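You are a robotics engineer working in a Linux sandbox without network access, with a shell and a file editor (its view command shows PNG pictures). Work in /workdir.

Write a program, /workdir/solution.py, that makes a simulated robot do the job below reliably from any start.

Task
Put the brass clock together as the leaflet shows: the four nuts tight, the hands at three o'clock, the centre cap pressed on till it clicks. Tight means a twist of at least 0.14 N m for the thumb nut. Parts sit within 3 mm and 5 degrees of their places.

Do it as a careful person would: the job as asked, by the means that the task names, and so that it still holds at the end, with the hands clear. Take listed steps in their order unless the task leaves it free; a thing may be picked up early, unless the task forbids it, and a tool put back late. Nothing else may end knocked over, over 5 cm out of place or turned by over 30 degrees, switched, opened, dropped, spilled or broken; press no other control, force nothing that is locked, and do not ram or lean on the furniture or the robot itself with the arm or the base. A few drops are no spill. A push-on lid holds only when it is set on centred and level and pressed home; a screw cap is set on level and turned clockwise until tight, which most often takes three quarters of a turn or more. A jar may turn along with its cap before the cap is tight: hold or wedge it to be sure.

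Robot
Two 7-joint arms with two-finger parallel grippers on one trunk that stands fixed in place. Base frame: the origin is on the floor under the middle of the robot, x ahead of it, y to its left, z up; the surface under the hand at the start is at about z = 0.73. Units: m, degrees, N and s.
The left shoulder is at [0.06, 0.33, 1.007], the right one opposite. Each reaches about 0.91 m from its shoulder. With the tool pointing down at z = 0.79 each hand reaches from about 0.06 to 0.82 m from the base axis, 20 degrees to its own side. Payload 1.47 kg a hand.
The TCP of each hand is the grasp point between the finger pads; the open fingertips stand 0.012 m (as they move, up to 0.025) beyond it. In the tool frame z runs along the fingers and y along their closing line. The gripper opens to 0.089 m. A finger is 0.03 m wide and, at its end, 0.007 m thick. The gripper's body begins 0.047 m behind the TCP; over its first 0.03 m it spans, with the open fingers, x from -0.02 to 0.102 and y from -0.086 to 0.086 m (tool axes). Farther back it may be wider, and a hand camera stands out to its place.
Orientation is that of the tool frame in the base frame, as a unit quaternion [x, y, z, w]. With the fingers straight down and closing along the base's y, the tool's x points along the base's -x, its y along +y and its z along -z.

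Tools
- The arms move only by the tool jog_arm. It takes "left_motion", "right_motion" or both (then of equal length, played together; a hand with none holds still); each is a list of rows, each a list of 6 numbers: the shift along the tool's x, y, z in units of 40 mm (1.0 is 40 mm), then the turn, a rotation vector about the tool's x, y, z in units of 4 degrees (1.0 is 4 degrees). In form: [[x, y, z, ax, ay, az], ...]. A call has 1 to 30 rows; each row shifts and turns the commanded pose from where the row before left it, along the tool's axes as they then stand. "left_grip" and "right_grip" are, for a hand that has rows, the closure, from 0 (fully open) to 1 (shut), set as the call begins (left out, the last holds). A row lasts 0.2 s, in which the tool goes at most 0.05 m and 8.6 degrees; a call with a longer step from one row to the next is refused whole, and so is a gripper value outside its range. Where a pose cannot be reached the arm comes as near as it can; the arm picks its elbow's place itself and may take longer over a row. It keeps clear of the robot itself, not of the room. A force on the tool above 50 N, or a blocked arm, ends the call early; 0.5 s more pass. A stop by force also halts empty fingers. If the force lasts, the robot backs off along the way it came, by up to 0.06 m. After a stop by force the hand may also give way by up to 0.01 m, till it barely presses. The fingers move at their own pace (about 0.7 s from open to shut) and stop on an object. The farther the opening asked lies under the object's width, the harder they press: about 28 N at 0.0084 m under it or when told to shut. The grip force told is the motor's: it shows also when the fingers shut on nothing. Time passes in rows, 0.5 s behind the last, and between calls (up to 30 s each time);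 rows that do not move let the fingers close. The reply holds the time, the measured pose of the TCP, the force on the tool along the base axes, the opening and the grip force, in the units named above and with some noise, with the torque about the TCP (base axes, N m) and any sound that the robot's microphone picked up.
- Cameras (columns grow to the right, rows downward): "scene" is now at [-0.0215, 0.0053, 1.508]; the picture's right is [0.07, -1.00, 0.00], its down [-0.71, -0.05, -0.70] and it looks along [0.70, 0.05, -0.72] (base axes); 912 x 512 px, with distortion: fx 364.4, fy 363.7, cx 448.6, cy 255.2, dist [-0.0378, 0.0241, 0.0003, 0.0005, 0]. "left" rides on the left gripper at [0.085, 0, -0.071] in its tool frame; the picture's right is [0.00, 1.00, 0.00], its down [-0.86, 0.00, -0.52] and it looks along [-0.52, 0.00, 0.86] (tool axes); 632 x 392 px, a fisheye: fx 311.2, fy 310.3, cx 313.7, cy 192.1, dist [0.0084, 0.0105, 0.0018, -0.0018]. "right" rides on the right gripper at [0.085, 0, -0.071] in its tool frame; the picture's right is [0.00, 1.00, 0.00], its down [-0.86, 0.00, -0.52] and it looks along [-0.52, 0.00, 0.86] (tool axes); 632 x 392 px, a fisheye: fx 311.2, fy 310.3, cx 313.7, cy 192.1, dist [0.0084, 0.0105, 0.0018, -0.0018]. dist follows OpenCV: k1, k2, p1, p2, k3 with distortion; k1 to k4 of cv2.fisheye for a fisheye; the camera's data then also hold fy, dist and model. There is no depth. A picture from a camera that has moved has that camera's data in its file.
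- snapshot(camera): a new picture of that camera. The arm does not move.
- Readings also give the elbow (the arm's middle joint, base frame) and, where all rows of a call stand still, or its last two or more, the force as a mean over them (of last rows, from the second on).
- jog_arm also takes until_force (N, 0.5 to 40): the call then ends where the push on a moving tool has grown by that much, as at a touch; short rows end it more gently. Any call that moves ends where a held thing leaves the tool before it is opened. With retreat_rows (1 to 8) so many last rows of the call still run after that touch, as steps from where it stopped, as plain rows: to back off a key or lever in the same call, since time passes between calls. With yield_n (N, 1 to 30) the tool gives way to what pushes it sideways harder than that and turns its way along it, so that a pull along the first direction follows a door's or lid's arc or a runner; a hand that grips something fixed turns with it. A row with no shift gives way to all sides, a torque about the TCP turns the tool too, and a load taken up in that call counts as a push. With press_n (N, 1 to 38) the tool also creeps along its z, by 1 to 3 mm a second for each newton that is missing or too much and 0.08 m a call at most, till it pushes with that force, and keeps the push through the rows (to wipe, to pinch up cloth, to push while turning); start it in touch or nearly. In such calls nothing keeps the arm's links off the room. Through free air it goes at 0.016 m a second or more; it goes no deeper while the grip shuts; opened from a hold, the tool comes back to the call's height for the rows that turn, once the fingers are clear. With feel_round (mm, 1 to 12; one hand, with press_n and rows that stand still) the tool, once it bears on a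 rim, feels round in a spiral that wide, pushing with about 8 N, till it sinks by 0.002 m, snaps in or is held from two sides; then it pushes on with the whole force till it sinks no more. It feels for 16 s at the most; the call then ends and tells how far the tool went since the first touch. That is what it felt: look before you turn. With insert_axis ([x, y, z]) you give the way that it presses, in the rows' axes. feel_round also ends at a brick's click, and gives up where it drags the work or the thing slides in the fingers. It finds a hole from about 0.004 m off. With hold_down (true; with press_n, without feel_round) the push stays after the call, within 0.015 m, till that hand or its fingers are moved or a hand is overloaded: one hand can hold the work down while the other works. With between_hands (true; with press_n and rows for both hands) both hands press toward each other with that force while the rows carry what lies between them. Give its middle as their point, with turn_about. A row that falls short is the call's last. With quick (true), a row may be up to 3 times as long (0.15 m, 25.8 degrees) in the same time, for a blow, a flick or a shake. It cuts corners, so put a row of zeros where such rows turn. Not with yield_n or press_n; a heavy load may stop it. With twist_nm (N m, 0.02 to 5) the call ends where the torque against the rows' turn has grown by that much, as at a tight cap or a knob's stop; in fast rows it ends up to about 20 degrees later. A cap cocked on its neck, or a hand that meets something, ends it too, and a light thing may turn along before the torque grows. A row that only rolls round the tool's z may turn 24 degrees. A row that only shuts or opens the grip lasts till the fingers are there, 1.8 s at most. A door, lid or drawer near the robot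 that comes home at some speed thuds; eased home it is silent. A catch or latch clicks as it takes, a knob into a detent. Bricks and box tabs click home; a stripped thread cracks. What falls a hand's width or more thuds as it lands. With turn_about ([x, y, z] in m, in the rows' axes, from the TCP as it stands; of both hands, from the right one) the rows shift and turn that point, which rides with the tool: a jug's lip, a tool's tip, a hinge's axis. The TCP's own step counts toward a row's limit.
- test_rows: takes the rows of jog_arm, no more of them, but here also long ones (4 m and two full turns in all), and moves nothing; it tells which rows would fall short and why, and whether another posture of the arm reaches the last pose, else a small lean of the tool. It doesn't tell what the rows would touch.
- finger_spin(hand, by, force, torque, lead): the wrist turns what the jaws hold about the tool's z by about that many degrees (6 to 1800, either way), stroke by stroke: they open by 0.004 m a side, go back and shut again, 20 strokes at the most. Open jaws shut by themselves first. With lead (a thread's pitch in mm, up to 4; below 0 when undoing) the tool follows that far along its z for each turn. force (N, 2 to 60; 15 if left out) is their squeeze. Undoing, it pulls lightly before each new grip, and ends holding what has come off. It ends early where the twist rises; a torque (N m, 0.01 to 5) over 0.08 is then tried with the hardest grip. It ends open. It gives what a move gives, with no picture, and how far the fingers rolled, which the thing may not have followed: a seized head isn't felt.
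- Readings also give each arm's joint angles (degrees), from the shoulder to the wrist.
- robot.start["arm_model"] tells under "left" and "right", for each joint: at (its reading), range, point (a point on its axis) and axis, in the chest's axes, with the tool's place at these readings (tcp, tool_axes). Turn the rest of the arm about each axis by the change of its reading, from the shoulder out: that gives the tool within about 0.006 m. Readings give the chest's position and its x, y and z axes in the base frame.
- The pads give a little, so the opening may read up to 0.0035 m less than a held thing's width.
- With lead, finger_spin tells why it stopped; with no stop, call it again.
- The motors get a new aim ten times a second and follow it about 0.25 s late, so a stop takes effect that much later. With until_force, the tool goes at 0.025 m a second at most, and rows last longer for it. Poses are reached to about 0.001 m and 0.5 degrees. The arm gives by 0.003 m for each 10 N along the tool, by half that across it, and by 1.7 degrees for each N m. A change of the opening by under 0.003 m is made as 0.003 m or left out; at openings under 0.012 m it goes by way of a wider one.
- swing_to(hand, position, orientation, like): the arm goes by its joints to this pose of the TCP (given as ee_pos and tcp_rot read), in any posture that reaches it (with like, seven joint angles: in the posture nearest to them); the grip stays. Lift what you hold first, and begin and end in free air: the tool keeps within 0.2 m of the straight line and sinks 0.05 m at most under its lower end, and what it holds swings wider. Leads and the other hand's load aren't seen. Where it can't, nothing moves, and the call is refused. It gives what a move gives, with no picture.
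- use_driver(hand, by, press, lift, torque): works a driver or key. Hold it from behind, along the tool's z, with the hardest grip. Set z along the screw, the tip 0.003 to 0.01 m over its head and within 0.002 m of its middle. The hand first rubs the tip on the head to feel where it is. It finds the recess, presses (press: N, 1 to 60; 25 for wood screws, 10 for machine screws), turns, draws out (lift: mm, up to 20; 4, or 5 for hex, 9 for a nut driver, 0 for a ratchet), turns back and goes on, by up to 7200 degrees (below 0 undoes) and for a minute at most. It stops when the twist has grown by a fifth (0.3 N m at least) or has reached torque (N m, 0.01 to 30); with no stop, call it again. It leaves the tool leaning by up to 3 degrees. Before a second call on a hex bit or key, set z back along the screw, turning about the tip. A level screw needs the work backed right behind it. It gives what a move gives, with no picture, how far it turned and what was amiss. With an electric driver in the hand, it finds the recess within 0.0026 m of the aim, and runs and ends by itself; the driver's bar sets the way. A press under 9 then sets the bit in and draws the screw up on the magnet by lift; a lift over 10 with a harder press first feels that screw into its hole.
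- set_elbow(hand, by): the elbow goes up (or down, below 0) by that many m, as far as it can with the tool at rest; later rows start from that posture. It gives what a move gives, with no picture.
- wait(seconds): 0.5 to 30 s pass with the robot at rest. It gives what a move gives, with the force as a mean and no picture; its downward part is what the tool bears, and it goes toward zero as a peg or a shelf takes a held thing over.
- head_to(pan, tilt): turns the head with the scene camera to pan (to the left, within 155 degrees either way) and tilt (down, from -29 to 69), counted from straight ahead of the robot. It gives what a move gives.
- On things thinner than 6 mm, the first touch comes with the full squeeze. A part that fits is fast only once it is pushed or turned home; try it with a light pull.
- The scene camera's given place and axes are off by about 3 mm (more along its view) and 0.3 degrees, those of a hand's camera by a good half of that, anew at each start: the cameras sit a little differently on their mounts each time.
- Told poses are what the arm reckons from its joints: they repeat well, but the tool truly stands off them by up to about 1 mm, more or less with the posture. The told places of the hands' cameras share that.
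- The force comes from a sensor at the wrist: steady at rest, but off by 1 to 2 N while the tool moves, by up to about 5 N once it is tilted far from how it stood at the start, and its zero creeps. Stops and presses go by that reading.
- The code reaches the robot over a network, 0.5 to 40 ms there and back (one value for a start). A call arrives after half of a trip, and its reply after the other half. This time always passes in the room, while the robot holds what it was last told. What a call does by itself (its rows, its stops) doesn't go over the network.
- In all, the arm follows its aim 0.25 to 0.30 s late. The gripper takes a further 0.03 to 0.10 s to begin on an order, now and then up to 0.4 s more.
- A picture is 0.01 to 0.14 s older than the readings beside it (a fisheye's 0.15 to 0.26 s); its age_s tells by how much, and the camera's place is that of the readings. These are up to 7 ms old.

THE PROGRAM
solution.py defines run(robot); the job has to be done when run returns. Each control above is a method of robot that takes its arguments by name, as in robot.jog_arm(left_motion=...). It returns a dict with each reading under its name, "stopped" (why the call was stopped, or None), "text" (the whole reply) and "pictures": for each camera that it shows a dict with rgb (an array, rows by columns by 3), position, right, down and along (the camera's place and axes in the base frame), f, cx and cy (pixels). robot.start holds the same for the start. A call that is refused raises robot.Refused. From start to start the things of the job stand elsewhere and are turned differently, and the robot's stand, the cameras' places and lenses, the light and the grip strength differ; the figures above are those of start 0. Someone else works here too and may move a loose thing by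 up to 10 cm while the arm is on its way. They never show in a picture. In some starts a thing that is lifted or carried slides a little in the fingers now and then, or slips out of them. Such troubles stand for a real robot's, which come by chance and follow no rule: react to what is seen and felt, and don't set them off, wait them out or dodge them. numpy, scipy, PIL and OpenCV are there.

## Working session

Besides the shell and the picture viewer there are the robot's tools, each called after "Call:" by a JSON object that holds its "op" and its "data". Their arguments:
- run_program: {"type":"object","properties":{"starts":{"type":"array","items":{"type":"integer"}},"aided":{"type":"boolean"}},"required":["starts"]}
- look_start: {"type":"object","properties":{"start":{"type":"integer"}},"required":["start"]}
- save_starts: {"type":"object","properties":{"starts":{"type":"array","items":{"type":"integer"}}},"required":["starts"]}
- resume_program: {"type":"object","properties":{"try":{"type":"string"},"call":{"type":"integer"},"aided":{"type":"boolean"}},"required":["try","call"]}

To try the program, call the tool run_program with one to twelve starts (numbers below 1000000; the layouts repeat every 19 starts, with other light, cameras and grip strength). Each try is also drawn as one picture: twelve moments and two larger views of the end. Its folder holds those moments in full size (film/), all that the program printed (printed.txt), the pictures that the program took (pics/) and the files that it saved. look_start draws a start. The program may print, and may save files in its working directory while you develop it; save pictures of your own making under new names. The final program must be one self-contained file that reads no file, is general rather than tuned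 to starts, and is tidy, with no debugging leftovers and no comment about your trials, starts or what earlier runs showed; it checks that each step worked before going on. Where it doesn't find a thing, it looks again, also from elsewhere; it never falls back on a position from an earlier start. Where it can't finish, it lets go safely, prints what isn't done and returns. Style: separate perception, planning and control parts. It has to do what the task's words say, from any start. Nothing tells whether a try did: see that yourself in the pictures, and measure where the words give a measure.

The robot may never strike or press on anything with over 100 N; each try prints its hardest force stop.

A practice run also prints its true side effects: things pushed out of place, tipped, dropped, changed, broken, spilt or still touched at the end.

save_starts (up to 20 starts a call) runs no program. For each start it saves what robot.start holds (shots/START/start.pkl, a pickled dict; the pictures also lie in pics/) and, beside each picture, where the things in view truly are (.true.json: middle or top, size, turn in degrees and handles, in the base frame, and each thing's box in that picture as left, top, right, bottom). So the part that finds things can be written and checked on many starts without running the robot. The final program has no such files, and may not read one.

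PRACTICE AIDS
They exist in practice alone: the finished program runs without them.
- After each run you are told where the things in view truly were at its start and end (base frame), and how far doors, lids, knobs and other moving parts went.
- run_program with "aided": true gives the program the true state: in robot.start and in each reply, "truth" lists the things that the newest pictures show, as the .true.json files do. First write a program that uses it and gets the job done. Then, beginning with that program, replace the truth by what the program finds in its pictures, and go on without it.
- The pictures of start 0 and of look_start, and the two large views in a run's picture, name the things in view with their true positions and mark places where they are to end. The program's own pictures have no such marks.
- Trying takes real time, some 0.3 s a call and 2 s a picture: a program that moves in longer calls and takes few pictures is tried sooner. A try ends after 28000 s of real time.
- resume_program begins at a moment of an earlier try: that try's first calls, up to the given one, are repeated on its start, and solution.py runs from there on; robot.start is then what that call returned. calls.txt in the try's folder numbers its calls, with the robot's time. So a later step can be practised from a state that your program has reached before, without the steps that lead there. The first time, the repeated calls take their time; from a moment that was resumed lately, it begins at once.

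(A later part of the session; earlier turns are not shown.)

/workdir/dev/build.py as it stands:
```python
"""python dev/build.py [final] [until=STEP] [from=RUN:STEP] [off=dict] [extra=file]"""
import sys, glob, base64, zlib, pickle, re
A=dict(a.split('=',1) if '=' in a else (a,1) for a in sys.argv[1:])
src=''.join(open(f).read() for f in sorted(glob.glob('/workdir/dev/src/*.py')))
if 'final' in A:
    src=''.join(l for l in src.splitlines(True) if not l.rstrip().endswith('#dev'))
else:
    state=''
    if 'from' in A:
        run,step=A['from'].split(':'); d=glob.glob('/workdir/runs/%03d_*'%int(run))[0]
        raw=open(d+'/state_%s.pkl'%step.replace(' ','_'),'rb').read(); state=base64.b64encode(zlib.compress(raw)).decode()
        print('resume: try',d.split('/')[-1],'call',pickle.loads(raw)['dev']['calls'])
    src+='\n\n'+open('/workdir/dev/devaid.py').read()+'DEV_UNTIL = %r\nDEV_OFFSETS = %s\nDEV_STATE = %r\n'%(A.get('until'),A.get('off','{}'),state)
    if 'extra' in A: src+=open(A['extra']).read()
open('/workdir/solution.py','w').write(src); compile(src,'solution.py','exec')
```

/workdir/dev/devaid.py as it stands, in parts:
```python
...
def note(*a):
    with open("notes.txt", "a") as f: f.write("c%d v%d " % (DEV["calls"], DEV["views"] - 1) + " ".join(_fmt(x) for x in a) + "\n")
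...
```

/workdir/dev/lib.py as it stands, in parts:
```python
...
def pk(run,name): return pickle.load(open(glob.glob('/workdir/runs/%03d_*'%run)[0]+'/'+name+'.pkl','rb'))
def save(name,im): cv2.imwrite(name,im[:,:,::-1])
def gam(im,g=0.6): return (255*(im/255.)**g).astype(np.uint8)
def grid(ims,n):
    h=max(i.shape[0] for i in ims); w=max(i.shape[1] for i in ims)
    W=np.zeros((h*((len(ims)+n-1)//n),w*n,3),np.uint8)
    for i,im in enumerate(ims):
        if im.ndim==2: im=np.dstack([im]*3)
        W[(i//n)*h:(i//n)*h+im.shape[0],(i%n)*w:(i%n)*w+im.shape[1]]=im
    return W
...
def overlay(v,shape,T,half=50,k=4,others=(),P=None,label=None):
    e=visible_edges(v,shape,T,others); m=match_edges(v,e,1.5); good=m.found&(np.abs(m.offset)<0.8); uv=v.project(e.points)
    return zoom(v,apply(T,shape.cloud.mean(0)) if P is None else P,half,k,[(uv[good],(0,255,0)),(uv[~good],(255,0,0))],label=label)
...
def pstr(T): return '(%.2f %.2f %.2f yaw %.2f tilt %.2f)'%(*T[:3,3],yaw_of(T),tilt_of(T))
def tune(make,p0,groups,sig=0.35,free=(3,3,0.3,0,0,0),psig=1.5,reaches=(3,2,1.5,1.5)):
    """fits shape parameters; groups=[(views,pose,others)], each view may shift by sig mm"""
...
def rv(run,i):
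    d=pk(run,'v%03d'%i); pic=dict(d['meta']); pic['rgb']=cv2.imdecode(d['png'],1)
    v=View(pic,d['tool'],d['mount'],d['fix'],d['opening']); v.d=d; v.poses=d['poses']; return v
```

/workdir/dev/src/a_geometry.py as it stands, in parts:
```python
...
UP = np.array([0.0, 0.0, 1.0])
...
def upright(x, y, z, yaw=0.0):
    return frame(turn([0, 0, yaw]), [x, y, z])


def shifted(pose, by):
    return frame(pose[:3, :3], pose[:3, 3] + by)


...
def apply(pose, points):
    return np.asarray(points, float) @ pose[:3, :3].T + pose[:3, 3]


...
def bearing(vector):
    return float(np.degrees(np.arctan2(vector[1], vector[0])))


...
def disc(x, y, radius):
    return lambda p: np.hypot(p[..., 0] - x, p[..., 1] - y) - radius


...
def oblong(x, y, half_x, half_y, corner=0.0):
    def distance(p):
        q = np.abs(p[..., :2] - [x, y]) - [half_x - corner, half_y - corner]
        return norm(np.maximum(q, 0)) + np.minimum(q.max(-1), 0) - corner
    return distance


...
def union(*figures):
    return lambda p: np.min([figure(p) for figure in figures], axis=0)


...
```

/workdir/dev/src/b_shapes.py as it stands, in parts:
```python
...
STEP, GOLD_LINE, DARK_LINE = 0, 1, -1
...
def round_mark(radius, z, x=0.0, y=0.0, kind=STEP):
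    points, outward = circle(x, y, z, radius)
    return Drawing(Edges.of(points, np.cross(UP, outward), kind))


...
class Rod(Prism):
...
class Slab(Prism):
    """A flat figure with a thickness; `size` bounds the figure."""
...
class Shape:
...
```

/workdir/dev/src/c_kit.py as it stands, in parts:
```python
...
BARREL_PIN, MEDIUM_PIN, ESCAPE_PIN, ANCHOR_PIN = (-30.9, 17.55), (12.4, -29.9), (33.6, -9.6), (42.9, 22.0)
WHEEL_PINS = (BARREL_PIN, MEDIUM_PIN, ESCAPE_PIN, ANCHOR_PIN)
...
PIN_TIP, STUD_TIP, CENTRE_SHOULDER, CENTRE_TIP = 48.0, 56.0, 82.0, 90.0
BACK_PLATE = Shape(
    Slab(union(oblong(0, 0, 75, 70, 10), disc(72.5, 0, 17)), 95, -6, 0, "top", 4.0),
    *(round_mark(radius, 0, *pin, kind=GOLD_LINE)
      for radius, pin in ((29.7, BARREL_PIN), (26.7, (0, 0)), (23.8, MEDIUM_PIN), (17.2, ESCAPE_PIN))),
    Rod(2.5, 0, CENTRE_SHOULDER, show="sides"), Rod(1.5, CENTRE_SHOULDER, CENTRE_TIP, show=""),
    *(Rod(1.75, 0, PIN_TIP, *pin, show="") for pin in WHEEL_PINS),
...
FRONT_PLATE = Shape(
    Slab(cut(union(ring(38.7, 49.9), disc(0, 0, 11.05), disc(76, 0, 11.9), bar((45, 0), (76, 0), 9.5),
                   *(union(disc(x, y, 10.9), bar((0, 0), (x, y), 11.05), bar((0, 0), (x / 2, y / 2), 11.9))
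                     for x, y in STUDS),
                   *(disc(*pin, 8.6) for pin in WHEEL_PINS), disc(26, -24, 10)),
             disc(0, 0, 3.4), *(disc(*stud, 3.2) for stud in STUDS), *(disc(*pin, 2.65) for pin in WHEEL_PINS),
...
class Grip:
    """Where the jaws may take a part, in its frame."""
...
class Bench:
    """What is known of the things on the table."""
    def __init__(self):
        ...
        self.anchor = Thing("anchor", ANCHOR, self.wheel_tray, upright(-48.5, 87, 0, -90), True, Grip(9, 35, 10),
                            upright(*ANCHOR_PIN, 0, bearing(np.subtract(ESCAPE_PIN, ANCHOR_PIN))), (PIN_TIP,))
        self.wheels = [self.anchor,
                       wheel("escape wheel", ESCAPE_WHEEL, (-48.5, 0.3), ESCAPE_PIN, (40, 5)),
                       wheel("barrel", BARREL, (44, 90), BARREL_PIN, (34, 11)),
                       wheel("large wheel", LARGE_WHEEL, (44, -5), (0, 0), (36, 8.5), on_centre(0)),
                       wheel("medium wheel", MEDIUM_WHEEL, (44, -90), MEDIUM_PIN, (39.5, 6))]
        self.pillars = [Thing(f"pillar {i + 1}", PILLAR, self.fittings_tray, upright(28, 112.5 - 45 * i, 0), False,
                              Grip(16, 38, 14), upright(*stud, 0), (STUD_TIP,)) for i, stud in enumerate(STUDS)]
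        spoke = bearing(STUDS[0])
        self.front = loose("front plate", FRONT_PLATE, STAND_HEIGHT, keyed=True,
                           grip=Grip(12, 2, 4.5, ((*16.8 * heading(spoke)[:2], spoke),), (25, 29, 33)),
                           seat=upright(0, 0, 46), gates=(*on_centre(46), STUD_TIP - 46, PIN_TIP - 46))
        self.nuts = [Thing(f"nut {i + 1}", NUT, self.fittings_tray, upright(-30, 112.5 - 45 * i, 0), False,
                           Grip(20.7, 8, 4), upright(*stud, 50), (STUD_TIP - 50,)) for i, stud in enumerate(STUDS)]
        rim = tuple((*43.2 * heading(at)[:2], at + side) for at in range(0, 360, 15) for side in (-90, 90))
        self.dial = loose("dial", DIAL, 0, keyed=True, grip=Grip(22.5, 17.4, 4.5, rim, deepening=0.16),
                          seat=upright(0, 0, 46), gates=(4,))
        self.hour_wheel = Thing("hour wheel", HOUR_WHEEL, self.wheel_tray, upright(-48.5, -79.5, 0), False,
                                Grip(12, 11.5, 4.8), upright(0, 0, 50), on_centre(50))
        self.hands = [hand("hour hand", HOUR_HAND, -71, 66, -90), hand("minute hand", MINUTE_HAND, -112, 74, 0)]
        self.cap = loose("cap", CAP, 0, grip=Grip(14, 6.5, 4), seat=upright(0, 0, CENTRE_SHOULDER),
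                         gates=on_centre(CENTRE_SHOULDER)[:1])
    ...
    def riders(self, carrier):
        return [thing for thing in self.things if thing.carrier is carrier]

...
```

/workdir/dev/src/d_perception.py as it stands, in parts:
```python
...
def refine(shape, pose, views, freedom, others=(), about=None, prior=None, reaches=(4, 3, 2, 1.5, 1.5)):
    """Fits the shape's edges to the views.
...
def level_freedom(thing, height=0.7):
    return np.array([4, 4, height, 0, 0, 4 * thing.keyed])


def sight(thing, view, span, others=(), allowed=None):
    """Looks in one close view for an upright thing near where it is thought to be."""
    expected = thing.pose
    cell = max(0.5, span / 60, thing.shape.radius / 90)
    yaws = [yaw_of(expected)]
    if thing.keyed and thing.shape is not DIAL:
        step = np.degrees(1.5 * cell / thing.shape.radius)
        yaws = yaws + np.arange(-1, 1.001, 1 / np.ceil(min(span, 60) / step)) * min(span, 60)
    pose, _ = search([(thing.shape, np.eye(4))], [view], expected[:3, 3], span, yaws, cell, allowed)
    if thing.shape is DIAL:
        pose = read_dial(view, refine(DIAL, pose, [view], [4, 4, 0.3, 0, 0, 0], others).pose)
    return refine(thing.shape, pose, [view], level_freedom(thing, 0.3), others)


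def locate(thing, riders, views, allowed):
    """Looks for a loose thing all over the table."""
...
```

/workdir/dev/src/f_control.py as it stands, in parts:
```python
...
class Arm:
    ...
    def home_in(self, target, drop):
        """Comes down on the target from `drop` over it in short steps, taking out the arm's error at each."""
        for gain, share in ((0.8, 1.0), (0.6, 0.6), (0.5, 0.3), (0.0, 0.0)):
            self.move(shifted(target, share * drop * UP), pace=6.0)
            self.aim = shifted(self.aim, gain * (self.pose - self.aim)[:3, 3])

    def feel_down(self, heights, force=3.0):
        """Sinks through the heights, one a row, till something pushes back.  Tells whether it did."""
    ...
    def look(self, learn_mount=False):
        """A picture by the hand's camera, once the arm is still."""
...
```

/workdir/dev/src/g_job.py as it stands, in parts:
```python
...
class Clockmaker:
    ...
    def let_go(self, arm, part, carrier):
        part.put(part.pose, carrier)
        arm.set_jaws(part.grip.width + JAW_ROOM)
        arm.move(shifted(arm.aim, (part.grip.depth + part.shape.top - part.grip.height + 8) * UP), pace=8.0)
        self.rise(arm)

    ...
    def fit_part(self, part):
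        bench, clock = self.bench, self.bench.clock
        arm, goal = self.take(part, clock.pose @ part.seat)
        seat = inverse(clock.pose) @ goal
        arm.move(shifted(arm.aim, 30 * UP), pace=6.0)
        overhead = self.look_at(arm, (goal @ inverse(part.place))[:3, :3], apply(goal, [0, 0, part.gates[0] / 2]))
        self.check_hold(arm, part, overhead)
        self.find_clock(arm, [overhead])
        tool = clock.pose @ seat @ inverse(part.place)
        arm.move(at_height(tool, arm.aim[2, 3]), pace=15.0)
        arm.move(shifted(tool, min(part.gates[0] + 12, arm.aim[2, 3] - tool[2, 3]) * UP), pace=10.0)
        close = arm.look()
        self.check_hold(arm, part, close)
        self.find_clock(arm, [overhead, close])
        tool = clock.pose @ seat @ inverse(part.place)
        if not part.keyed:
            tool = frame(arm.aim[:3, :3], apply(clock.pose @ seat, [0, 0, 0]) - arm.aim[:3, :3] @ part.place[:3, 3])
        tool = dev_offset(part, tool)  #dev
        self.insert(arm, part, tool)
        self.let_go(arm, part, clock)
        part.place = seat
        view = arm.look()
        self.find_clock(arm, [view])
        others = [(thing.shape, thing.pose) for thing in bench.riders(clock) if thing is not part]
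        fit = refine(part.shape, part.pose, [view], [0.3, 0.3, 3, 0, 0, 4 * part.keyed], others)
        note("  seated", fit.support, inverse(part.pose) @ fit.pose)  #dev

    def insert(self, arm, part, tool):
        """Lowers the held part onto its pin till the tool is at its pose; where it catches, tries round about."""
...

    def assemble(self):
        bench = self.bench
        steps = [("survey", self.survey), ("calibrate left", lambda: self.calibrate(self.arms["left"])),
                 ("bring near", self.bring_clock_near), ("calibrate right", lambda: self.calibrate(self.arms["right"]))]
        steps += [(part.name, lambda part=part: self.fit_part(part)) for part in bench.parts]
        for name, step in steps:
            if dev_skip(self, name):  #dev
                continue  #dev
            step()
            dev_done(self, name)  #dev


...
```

View /workdir/pics/a.png

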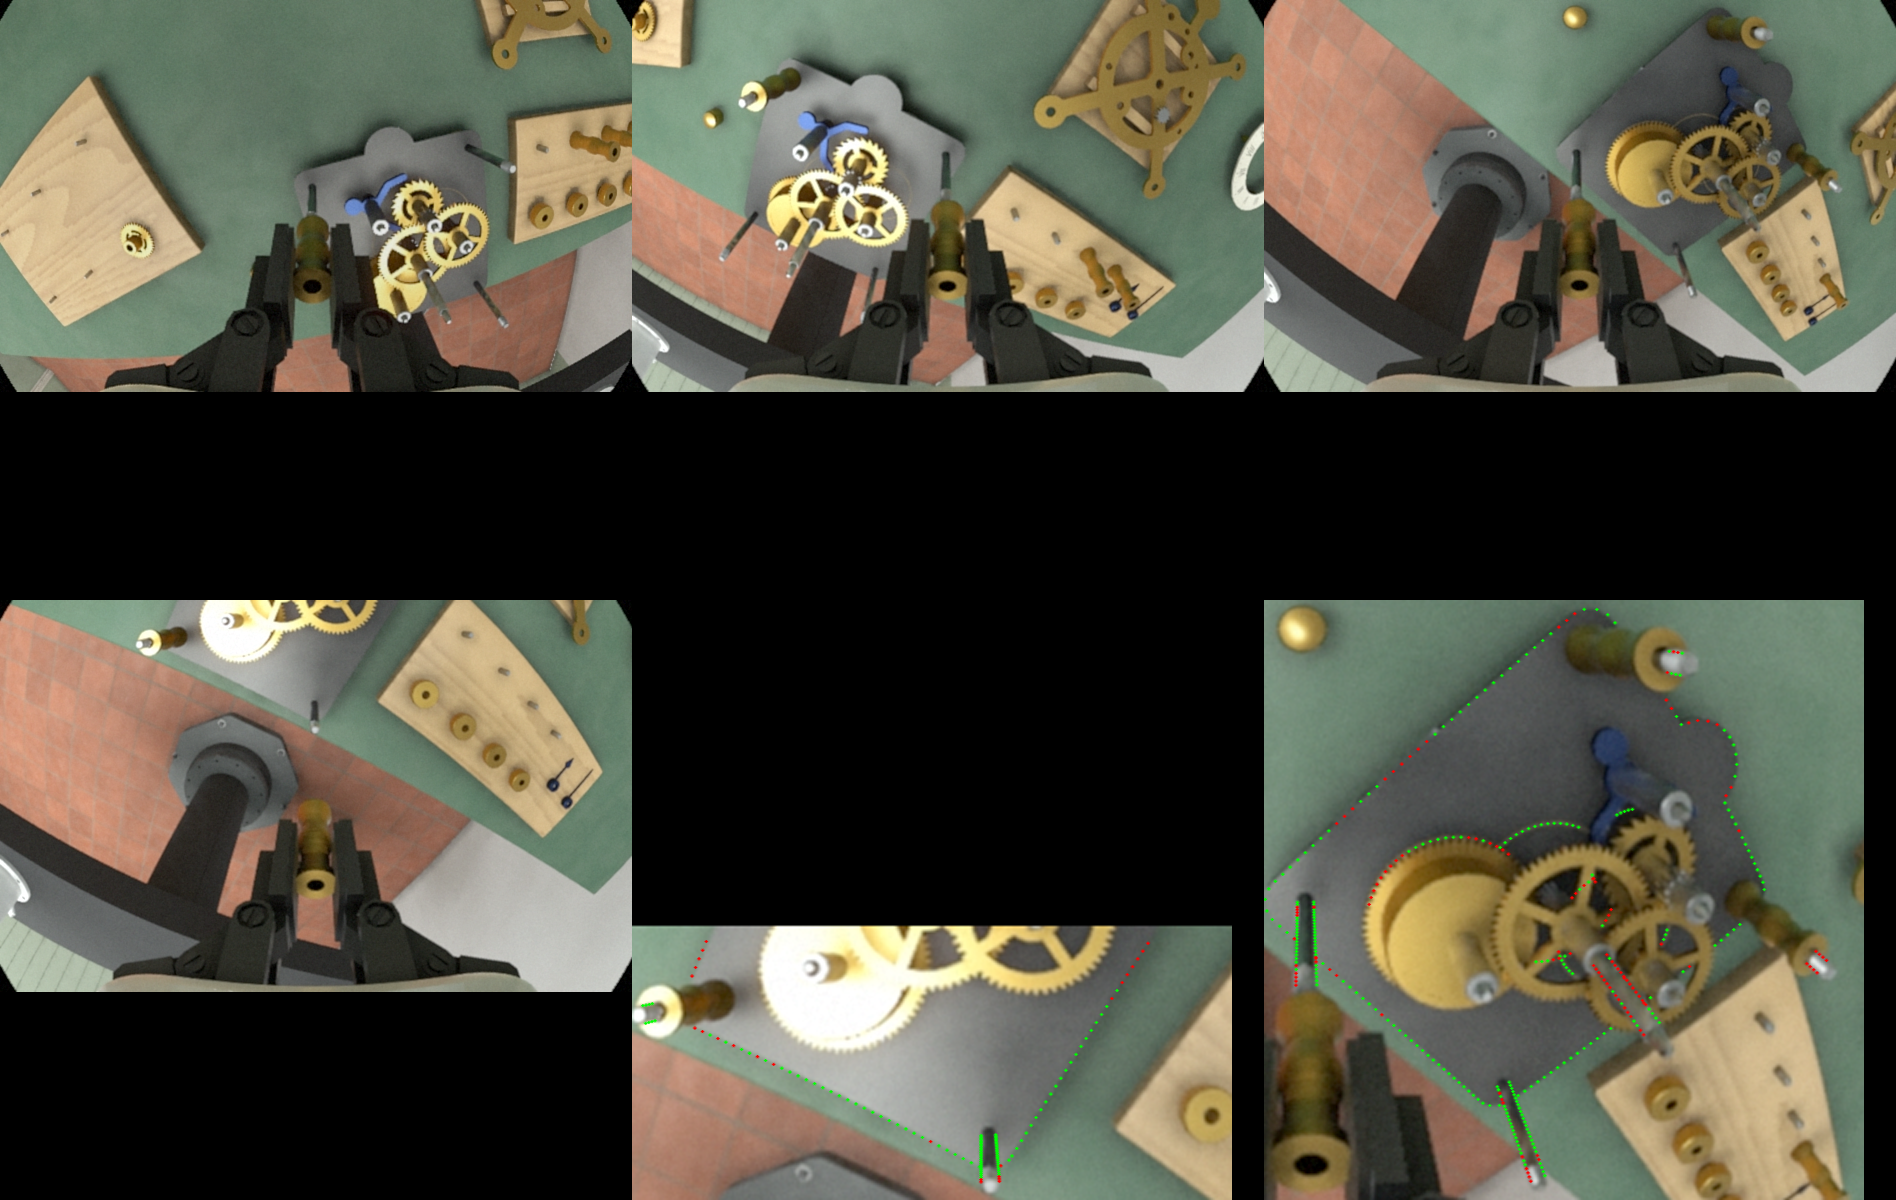

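```bash
cd /workdir; python - <<'E'
p='/workdir/dev/src/d_perception.py'; s=open(p).read()
s=s.replace('''    expected = thing.pose
    cell = max(0.5, span / 60''','''    expected = thing.pose
    unmoved = refine(thing.shape, expected, [view], level_freedom(thing, 0.3), others)
    cell = max(0.5, span / 60''')
s=s.replace('''    return refine(thing.shape, pose, [view], level_freedom(thing, 0.3), others)


def locate''','''    moved = refine(thing.shape, pose, [view], level_freedom(thing, 0.3), others)
    return moved if moved.support > unmoved.support + 0.05 else unmoved


def locate''')
open(p,'w').write(s)
p='/workdir/dev/src/c_kit.py'; s=open(p).read()
s=s.replace('Grip(16, 38, 14), upright(*stud, 0), (STUD_TIP,))','Grip(15.4, 38, 14), upright(*stud, 0), (STUD_TIP, 49))')
s=s.replace('Grip(20.7, 8, 4), upright','Grip(20.7, 8, 4, leans=(0,)), upright')
open(p,'w').write(s)
p='/workdir/dev/src/g_job.py'; s=open(p).read()
s=s.replace('''        self.insert(arm, part, tool)
        self.let_go(arm, part, clock)
''','''        if part in bench.nuts:
            self.screw(arm, part, tool)
        elif part is bench.cap:
            self.press(arm, part, tool)
        else:
            self.insert(arm, part, tool)
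        self.let_go(arm, part, clock)
''')
s=s.replace('''    def assemble(self):''','''    def screw(self, arm, nut, tool):
        floor = tool[2, 3]
        arm.home_in(shifted(tool, 9 * UP), 7.0)
        touched = arm.feel_down(np.arange(arm.aim[2, 3] - 1, floor - 3, -1.0))
        note("  nut on", (arm.pose - tool)[:3, 3], touched, arm.force)  #dev
        arm.look()
        for _ in range(8):
            arm.note(self.robot.finger_spin(hand=arm.side, by=360, force=15, torque=0.17, lead=1.0))
            arm.aim, arm.commanded_axes = arm.read.copy(), arm.read[:3, :3]
            text = arm.reply["text"].split("\\n")[-1]
            note("  spin", (arm.pose - tool)[:3, 3], bearing(arm.read[:3, 0]), arm.opening, arm.reply["stopped"], text[:400], "t", arm.reply["time_s"])  #dev
            arm.look()
            if arm.reply["stopped"] or "tight" in text or "rose" in text or "twist" in text:
                break

    def press(self, arm, cap, tool):
        floor = tool[2, 3]
        arm.home_in(shifted(tool, 10 * UP), 7.0)
        touched = arm.feel_down(np.arange(arm.aim[2, 3] - 1, floor - 3, -1.0))
        note("  cap on", (arm.pose - tool)[:3, 3], touched, arm.force)  #dev
        arm.look()
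        for force in (8, 16, 24, 32):
            touched = arm.feel_down(np.arange(arm.aim[2, 3] - 0.7, floor - 12, -0.7), force)
            note("  press", force, (arm.pose - tool)[:3, 3], touched, arm.force)  #dev
            arm.look()
            if "click" in arm.reply["text"]:
                break

    def assemble(self):''')
open(p,'w').write(s)
E
python dev/build.py "from=10:pillar 3" "until=nut 1"; sed -n 305,340p runs/010*/calls.txt | awk '{printf "%s %s %s; ", $1,$2,$4}'
```

```text
resume: try 010_start0 call 340
305 455.5 snapshot; 306 457.7 jog_arm; 307 458.7 wait; 308 458.7 snapshot; 309 459.7 jog_arm; 310 462.2 jog_arm; 311 463.2 jog_arm; 312 464.1 jog_arm; 313 465.1 jog_arm; 314 468.1 jog_arm; 315 469.0 jog_arm; 316 470.0 wait; 317 470.0 snapshot; 318 472.0 jog_arm; 319 474.0 jog_arm; 320 477.8 jog_arm; 321 478.8 wait; 322 478.8 snapshot; 323 480.1 jog_arm; 324 481.6 jog_arm; 325 482.7 wait; 326 482.7 snapshot; 327 483.9 jog_arm; 328 484.9 jog_arm; 329 485.8 jog_arm; 330 486.8 jog_arm; 331 488.9 jog_arm; 332 489.9 jog_arm; 333 492.8 jog_arm; 334 493.7 jog_arm; 335 495.9 jog_arm; 336 496.8 jog_arm; 337 498.4 jog_arm; 338 499.9 jog_arm; 339 500.9 wait; 340 501.0 snapshot; 
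```

Call:
{"op": "resume_program", "data": {"try": "010_start0", "call": 340, "aided": true}}

```text
start 0: the program ran to its end; ended at 585 s after 61 calls; force stops 0; side effects: skel front is still touched; picture: runs/011_start0/film.png
truly, at the start (base frame, m): clock back plate middle [0.798, 0.038, 0.783], turned -108.0 degrees; spring barrel middle [0.72, 0.416, 0.767], turned -77.0 degrees; escape wheel middle [0.65, 0.308, 0.767], turned -77.0 degrees; clock anchor middle [0.63, 0.392, 0.767], turned -77.0 degrees; large clock wheel middle [0.741, 0.324, 0.767], turned -77.0 degrees; medium clock wheel middle [0.761, 0.241, 0.767], turned -77.0 degrees; hour wheel middle [0.668, 0.23, 0.752], turned -77.0 degrees; clock pillar middle [0.651, -0.107, 0.767], turned -95.0 degrees; clock pillar middle [0.647, -0.152, 0.767], turned -95.0 degrees; clock pillar middle [0.644, -0.196, 0.767], turned -95.0 degrees; clock pillar middle [0.64, -0.241, 0.767], turned -95.0 degrees; hour hand middle [0.616, -0.288, 0.748], turned -95.0 degrees; minute hand middle [0.62, -0.33, 0.748], turned -95.0 degrees; clock front plate middle [0.798, -0.14, 0.752], turned -90.0 degrees; clock dial middle [0.824, -0.324, 0.739], turned -110.0 degrees; thumb nut middle [0.593, -0.102, 0.75], turned -95.0 degrees
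truly, at the end (base frame, m): clock back plate middle [0.614, 0.02, 0.783], turned -91.0 degrees; spring barrel middle [0.576, 0.039, 0.769], turned -122.0 degrees; escape wheel middle [0.64, 0.01, 0.769], turned -86.0 degrees; clock anchor middle [0.649, 0.039, 0.769], turned -104.0 degrees; large clock wheel middle [0.607, 0.02, 0.769], turned -102.0 degrees; medium clock wheel middle [0.618, -0.01, 0.769], turned -116.0 degrees; hour wheel middle [0.668, 0.23, 0.752], turned -77.0 degrees; clock pillar middle [0.67, 0.077, 0.769], turned -85.0 degrees; clock pillar middle [0.667, -0.04, 0.769], turned -85.0 degrees; clock pillar middle [0.546, 0.08, 0.769], turned -69.0 degrees; clock pillar middle [0.543, -0.036, 0.769], turned -84.0 degrees; hour hand middle [0.616, -0.289, 0.748], turned -95.0 degrees; minute hand middle [0.619, -0.33, 0.748], turned -95.0 degrees; clock front plate middle [0.614, 0.019, 0.851], turned -92.0 degrees; clock dial middle [0.824, -0.324, 0.739], turned -110.0 degrees; thumb nut middle [0.593, -0.102, 0.75], turned -95.0 degrees
Not done: the clock is not where it was
```

```bash
cd /workdir; cat runs/011*/notes.txt runs/011*/printed.txt
```

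```text
c344 v53 take pillar 4 right yaw 11 lean 0 (640.30 -241.45 743.45 yaw -4.23) s0.97 n74 [0.59 -0.91 -0.04]
c353 v54   gripped w 14.4 off [0.43 0.27 0.12] F [-0.20 0.40 -0.40]
c353 v54   both (640.32 -241.44 743.52 yaw -4.23) s0.93 n129 last (640.31 -241.38 743.52 yaw -4.23) s0.87 n55 in hand [-0.42 -0.32 11.21] plan [0.00 0.00 11.40]
c358 v55   hold 1.00 53 [0.18 0.05 -0.33] [-0.31 -0.65 -0.00] w 14.4
c358 v55   clock (606.99 19.83 746.16 yaw -1.28) s0.88 n133 [0.35 0.11 -0.08]
c362 v56   hold 0.89 53 [0.29 0.01 -0.40] [-0.21 -0.52 -0.00] w 14.4
c362 v56   clock both (606.94 20.03 745.81 yaw -1.38) s0.75 n318
c362 v56   clock (606.91 20.19 745.81 yaw -1.32) s0.71 n185 [-0.08 0.36 -0.35]
c367 v56   insert [0.00 0.00] from [-0.47 0.27 57.38] to [0.03 0.37 48.38] True F [-0.30 0.10 -0.80]
c369 v56   insert [0.70 0.00] from [0.63 0.37 51.38] to [0.63 -0.03 48.48] True F [-0.20 0.00 -1.00]
c371 v56   insert [0.35 0.61] from [0.33 1.17 51.68] to [0.13 0.97 48.28] True F [0.30 -0.30 -0.90]
c373 v56   insert [-0.35 0.61] from [-0.47 0.67 52.28] to [-0.07 0.87 48.78] True F [0.30 0.30 -0.10]
c375 v56   insert [-0.70 0.00] from [-1.07 -0.03 51.38] to [-0.57 0.17 -0.52] True F [0.00 0.10 0.10]
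c380 v57   clock (607.13 19.82 745.69 yaw -1.40) s0.65 n140 [0.22 -0.37 -0.12]
c380 v57   seated 0.89 (-0.13 0.25 0.20 yaw 0.00)
c380 v57 == done pillar 4 t=556
c383 v58 take front plate right yaw 43 lean 25 (790.39 -140.36 747.62 yaw -0.09) s0.97 n559 [0.22 0.75 -0.16]
c392 v59   gripped w 10.7 off [0.35 -0.09 0.05] F [0.20 0.00 -0.40]
c392 v59   both (790.33 -140.29 747.27 yaw -0.06) s0.87 n886 last (790.23 -140.05 747.27 yaw -0.11) s0.79 n330 in hand [-25.33 -0.37 16.10] plan [-24.90 0.00 15.82]
c397 v60   hold 0.77 332 [-0.02 -0.11 0.33] [-0.20 -0.30 -0.10] w 10.7
c397 v60   clock (607.05 19.51 745.65 yaw -1.42) s0.54 n202 [-0.08 -0.31 -0.05]
c401 v61   hold 0.81 333 [-0.04 -0.09 0.29] [-0.28 -0.22 -0.18] w 10.7
c401 v61   clock both (606.97 19.88 745.69 yaw -1.58) s0.45 n413
c401 v61   clock (607.00 19.92 745.69 yaw -1.61) s0.37 n206 [-0.05 0.41 0.04]
Not done: the clock is not where it was
```

```bash
cd /workdir; cat >> dev/lib.py <<'E'
def bench_of(v):
    b=Bench(); named={t.name:t for t in b.things}
    class A: pose=v.tool
    named.update({'left':A,'right':A,None:None})
    for n,(c,p) in v.d['things'].items(): named[n].carrier,named[n].place=named[c],p
    b.named=named
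    return b
E
cat > /tmp/a.py <<'E'
exec(open('/workdir/dev/lib.py').read())
ims=[]
for i in (59,60,61):
    v=rv(11,i); ims.append(cv2.resize(gam(v.rgb,0.8),None,fx=1,fy=1))
v=rv(11,61); b=bench_of(v)
oth=[(t.shape,t.pose) for t in b.riders(b.clock)]
ims.append(overlay(v,BACK_PLATE,b.clock.pose,150,2,oth))
ims.append(overlay(v,FRONT_PLATE,b.front.pose,150,2))
v=rv(11,56); b=bench_of(v)
oth=[(t.shape,t.pose) for t in b.riders(b.clock)]
ims.append(overlay(v,BACK_PLATE,b.clock.pose,50,6,oth,P=apply(b.clock.pose,[-62,-58,40])))
save('pics/a.png',np.vstack([np.hstack(ims[:3]),np.hstack([np.pad(i,((0,0),(0,32),(0,0))) for i in ims[3:]])]))
E
python /tmp/a.py
```

```text
(no output)
```

View /workdir/pics/a.png

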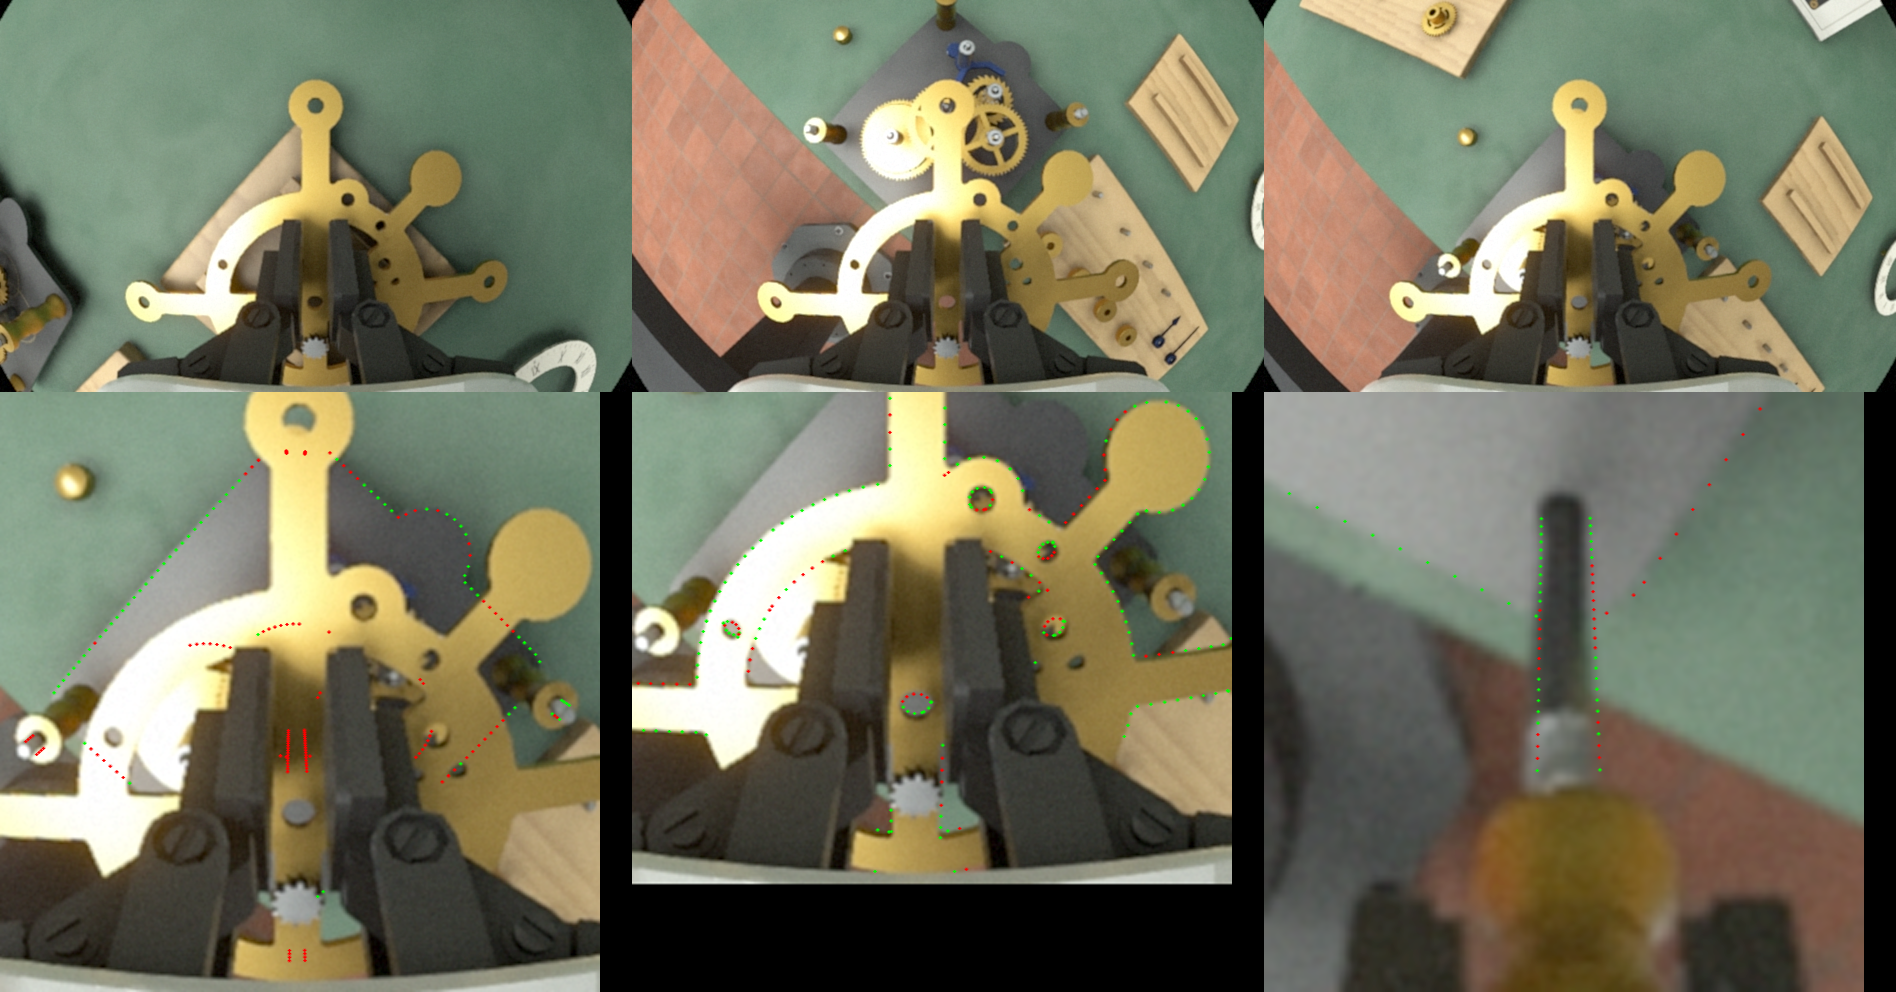

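```bash
cd /workdir; cat > /tmp/a.py <<'E'
exec(open('/workdir/dev/lib.py').read())
def make(hx,hy,lobe,lr,sx,sy,sr,tr,t0,t1,cr,c0,ctr,c1,pr,pt,show="top"):
    return Shape(Slab(union(oblong(0, 0, hx, hy, 10), disc(lobe, 0, lr)), 95, -6, 0, show, 4.0),
    *(round_mark(radius, 0, *pin, kind=GOLD_LINE) for radius, pin in ((29.7, BARREL_PIN), (26.7, (0, 0)), (23.8, MEDIUM_PIN), (17.2, ESCAPE_PIN))),
    Rod(cr, 0, c0, show="sides"), Rod(ctr, c0, c1, show="top sides"),
    *(Rod(pr, 0, pt, *pin, show="sides") for pin in WHEEL_PINS),
    *(Rod(sr, 0, t0, a*sx,b*sy, show="sides") for a in (-1,1) for b in (-1,1)),
    *(Rod(tr, t0, t1, a*sx,b*sy, show="top sides") for a in (-1,1) for b in (-1,1)))
p0=dict(hx=75,hy=70,lobe=72.5,lr=17,sx=62,sy=58,sr=2.5,tr=3.0,t0=48,t1=56,cr=2.5,c0=82,ctr=1.5,c1=90,pr=1.75,pt=48)
L=pk(8,'state_calibrate_left'); R=pk(8,'state_calibrate_right')
def V(i,S,side):
    v=rv(8,i); v.fix=S['arms'][side]['fix']; return v
A=[V(i,L,'left') for i in (3,4,5,8,9)]; B=[V(i,R,'right') for i in (10,11,12)]+[rv(8,i) for i in (15,16)]
g=[(A,L['things']['back plate'][1]),(B,R['things']['back plate'][1])]
p,sh,poses=tune(make,p0,g,free=(3,3,0.5,0,0,3))
for T in poses: print(pstr(T))
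ims=[]
for v,T in zip(A+B,poses):
    if v in (A[3],A[4],B[0],B[4]):
        for P in ([62,58,45],[-62,-58,45],[0,0,80],[*ESCAPE_PIN,42]):
            ims.append(overlay(v,sh,T,30,5,P=apply(T,P)))
save('pics/a.png',grid(ims,4))
E
python /tmp/a.py
```

```text
hx=74.66(0.05) hy=69.65(0.04) lobe=71.85(0.32) lr=17.73(0.24) sx=61.79(0.03) sy=57.73(0.03) sr=2.64(0.02) tr=2.90(0.03) t0=48.00(1.50) t1=56.22(0.11) cr=2.79(0.02) c0=82.00(1.50) ctr=1.34(0.05) c1=89.73(0.13) pr=2.07(0.02) pt=48.00(1.50) | support 0.85
(791.15 38.59 746.71 yaw -18.31 tilt 0.00)
(790.69 38.56 746.29 yaw -18.31 tilt 0.00)
(790.77 38.43 747.06 yaw -18.31 tilt 0.00)
(791.49 38.79 746.65 yaw -18.31 tilt 0.00)
(791.30 38.83 746.59 yaw -18.31 tilt 0.00)
(607.36 19.94 746.59 yaw -1.51 tilt 0.00)
(607.07 19.48 746.54 yaw -1.51 tilt 0.00)
(606.97 19.75 746.36 yaw -1.51 tilt 0.00)
(607.18 19.38 746.21 yaw -1.51 tilt 0.00)
(607.22 19.51 746.07 yaw -1.51 tilt 0.00)
```

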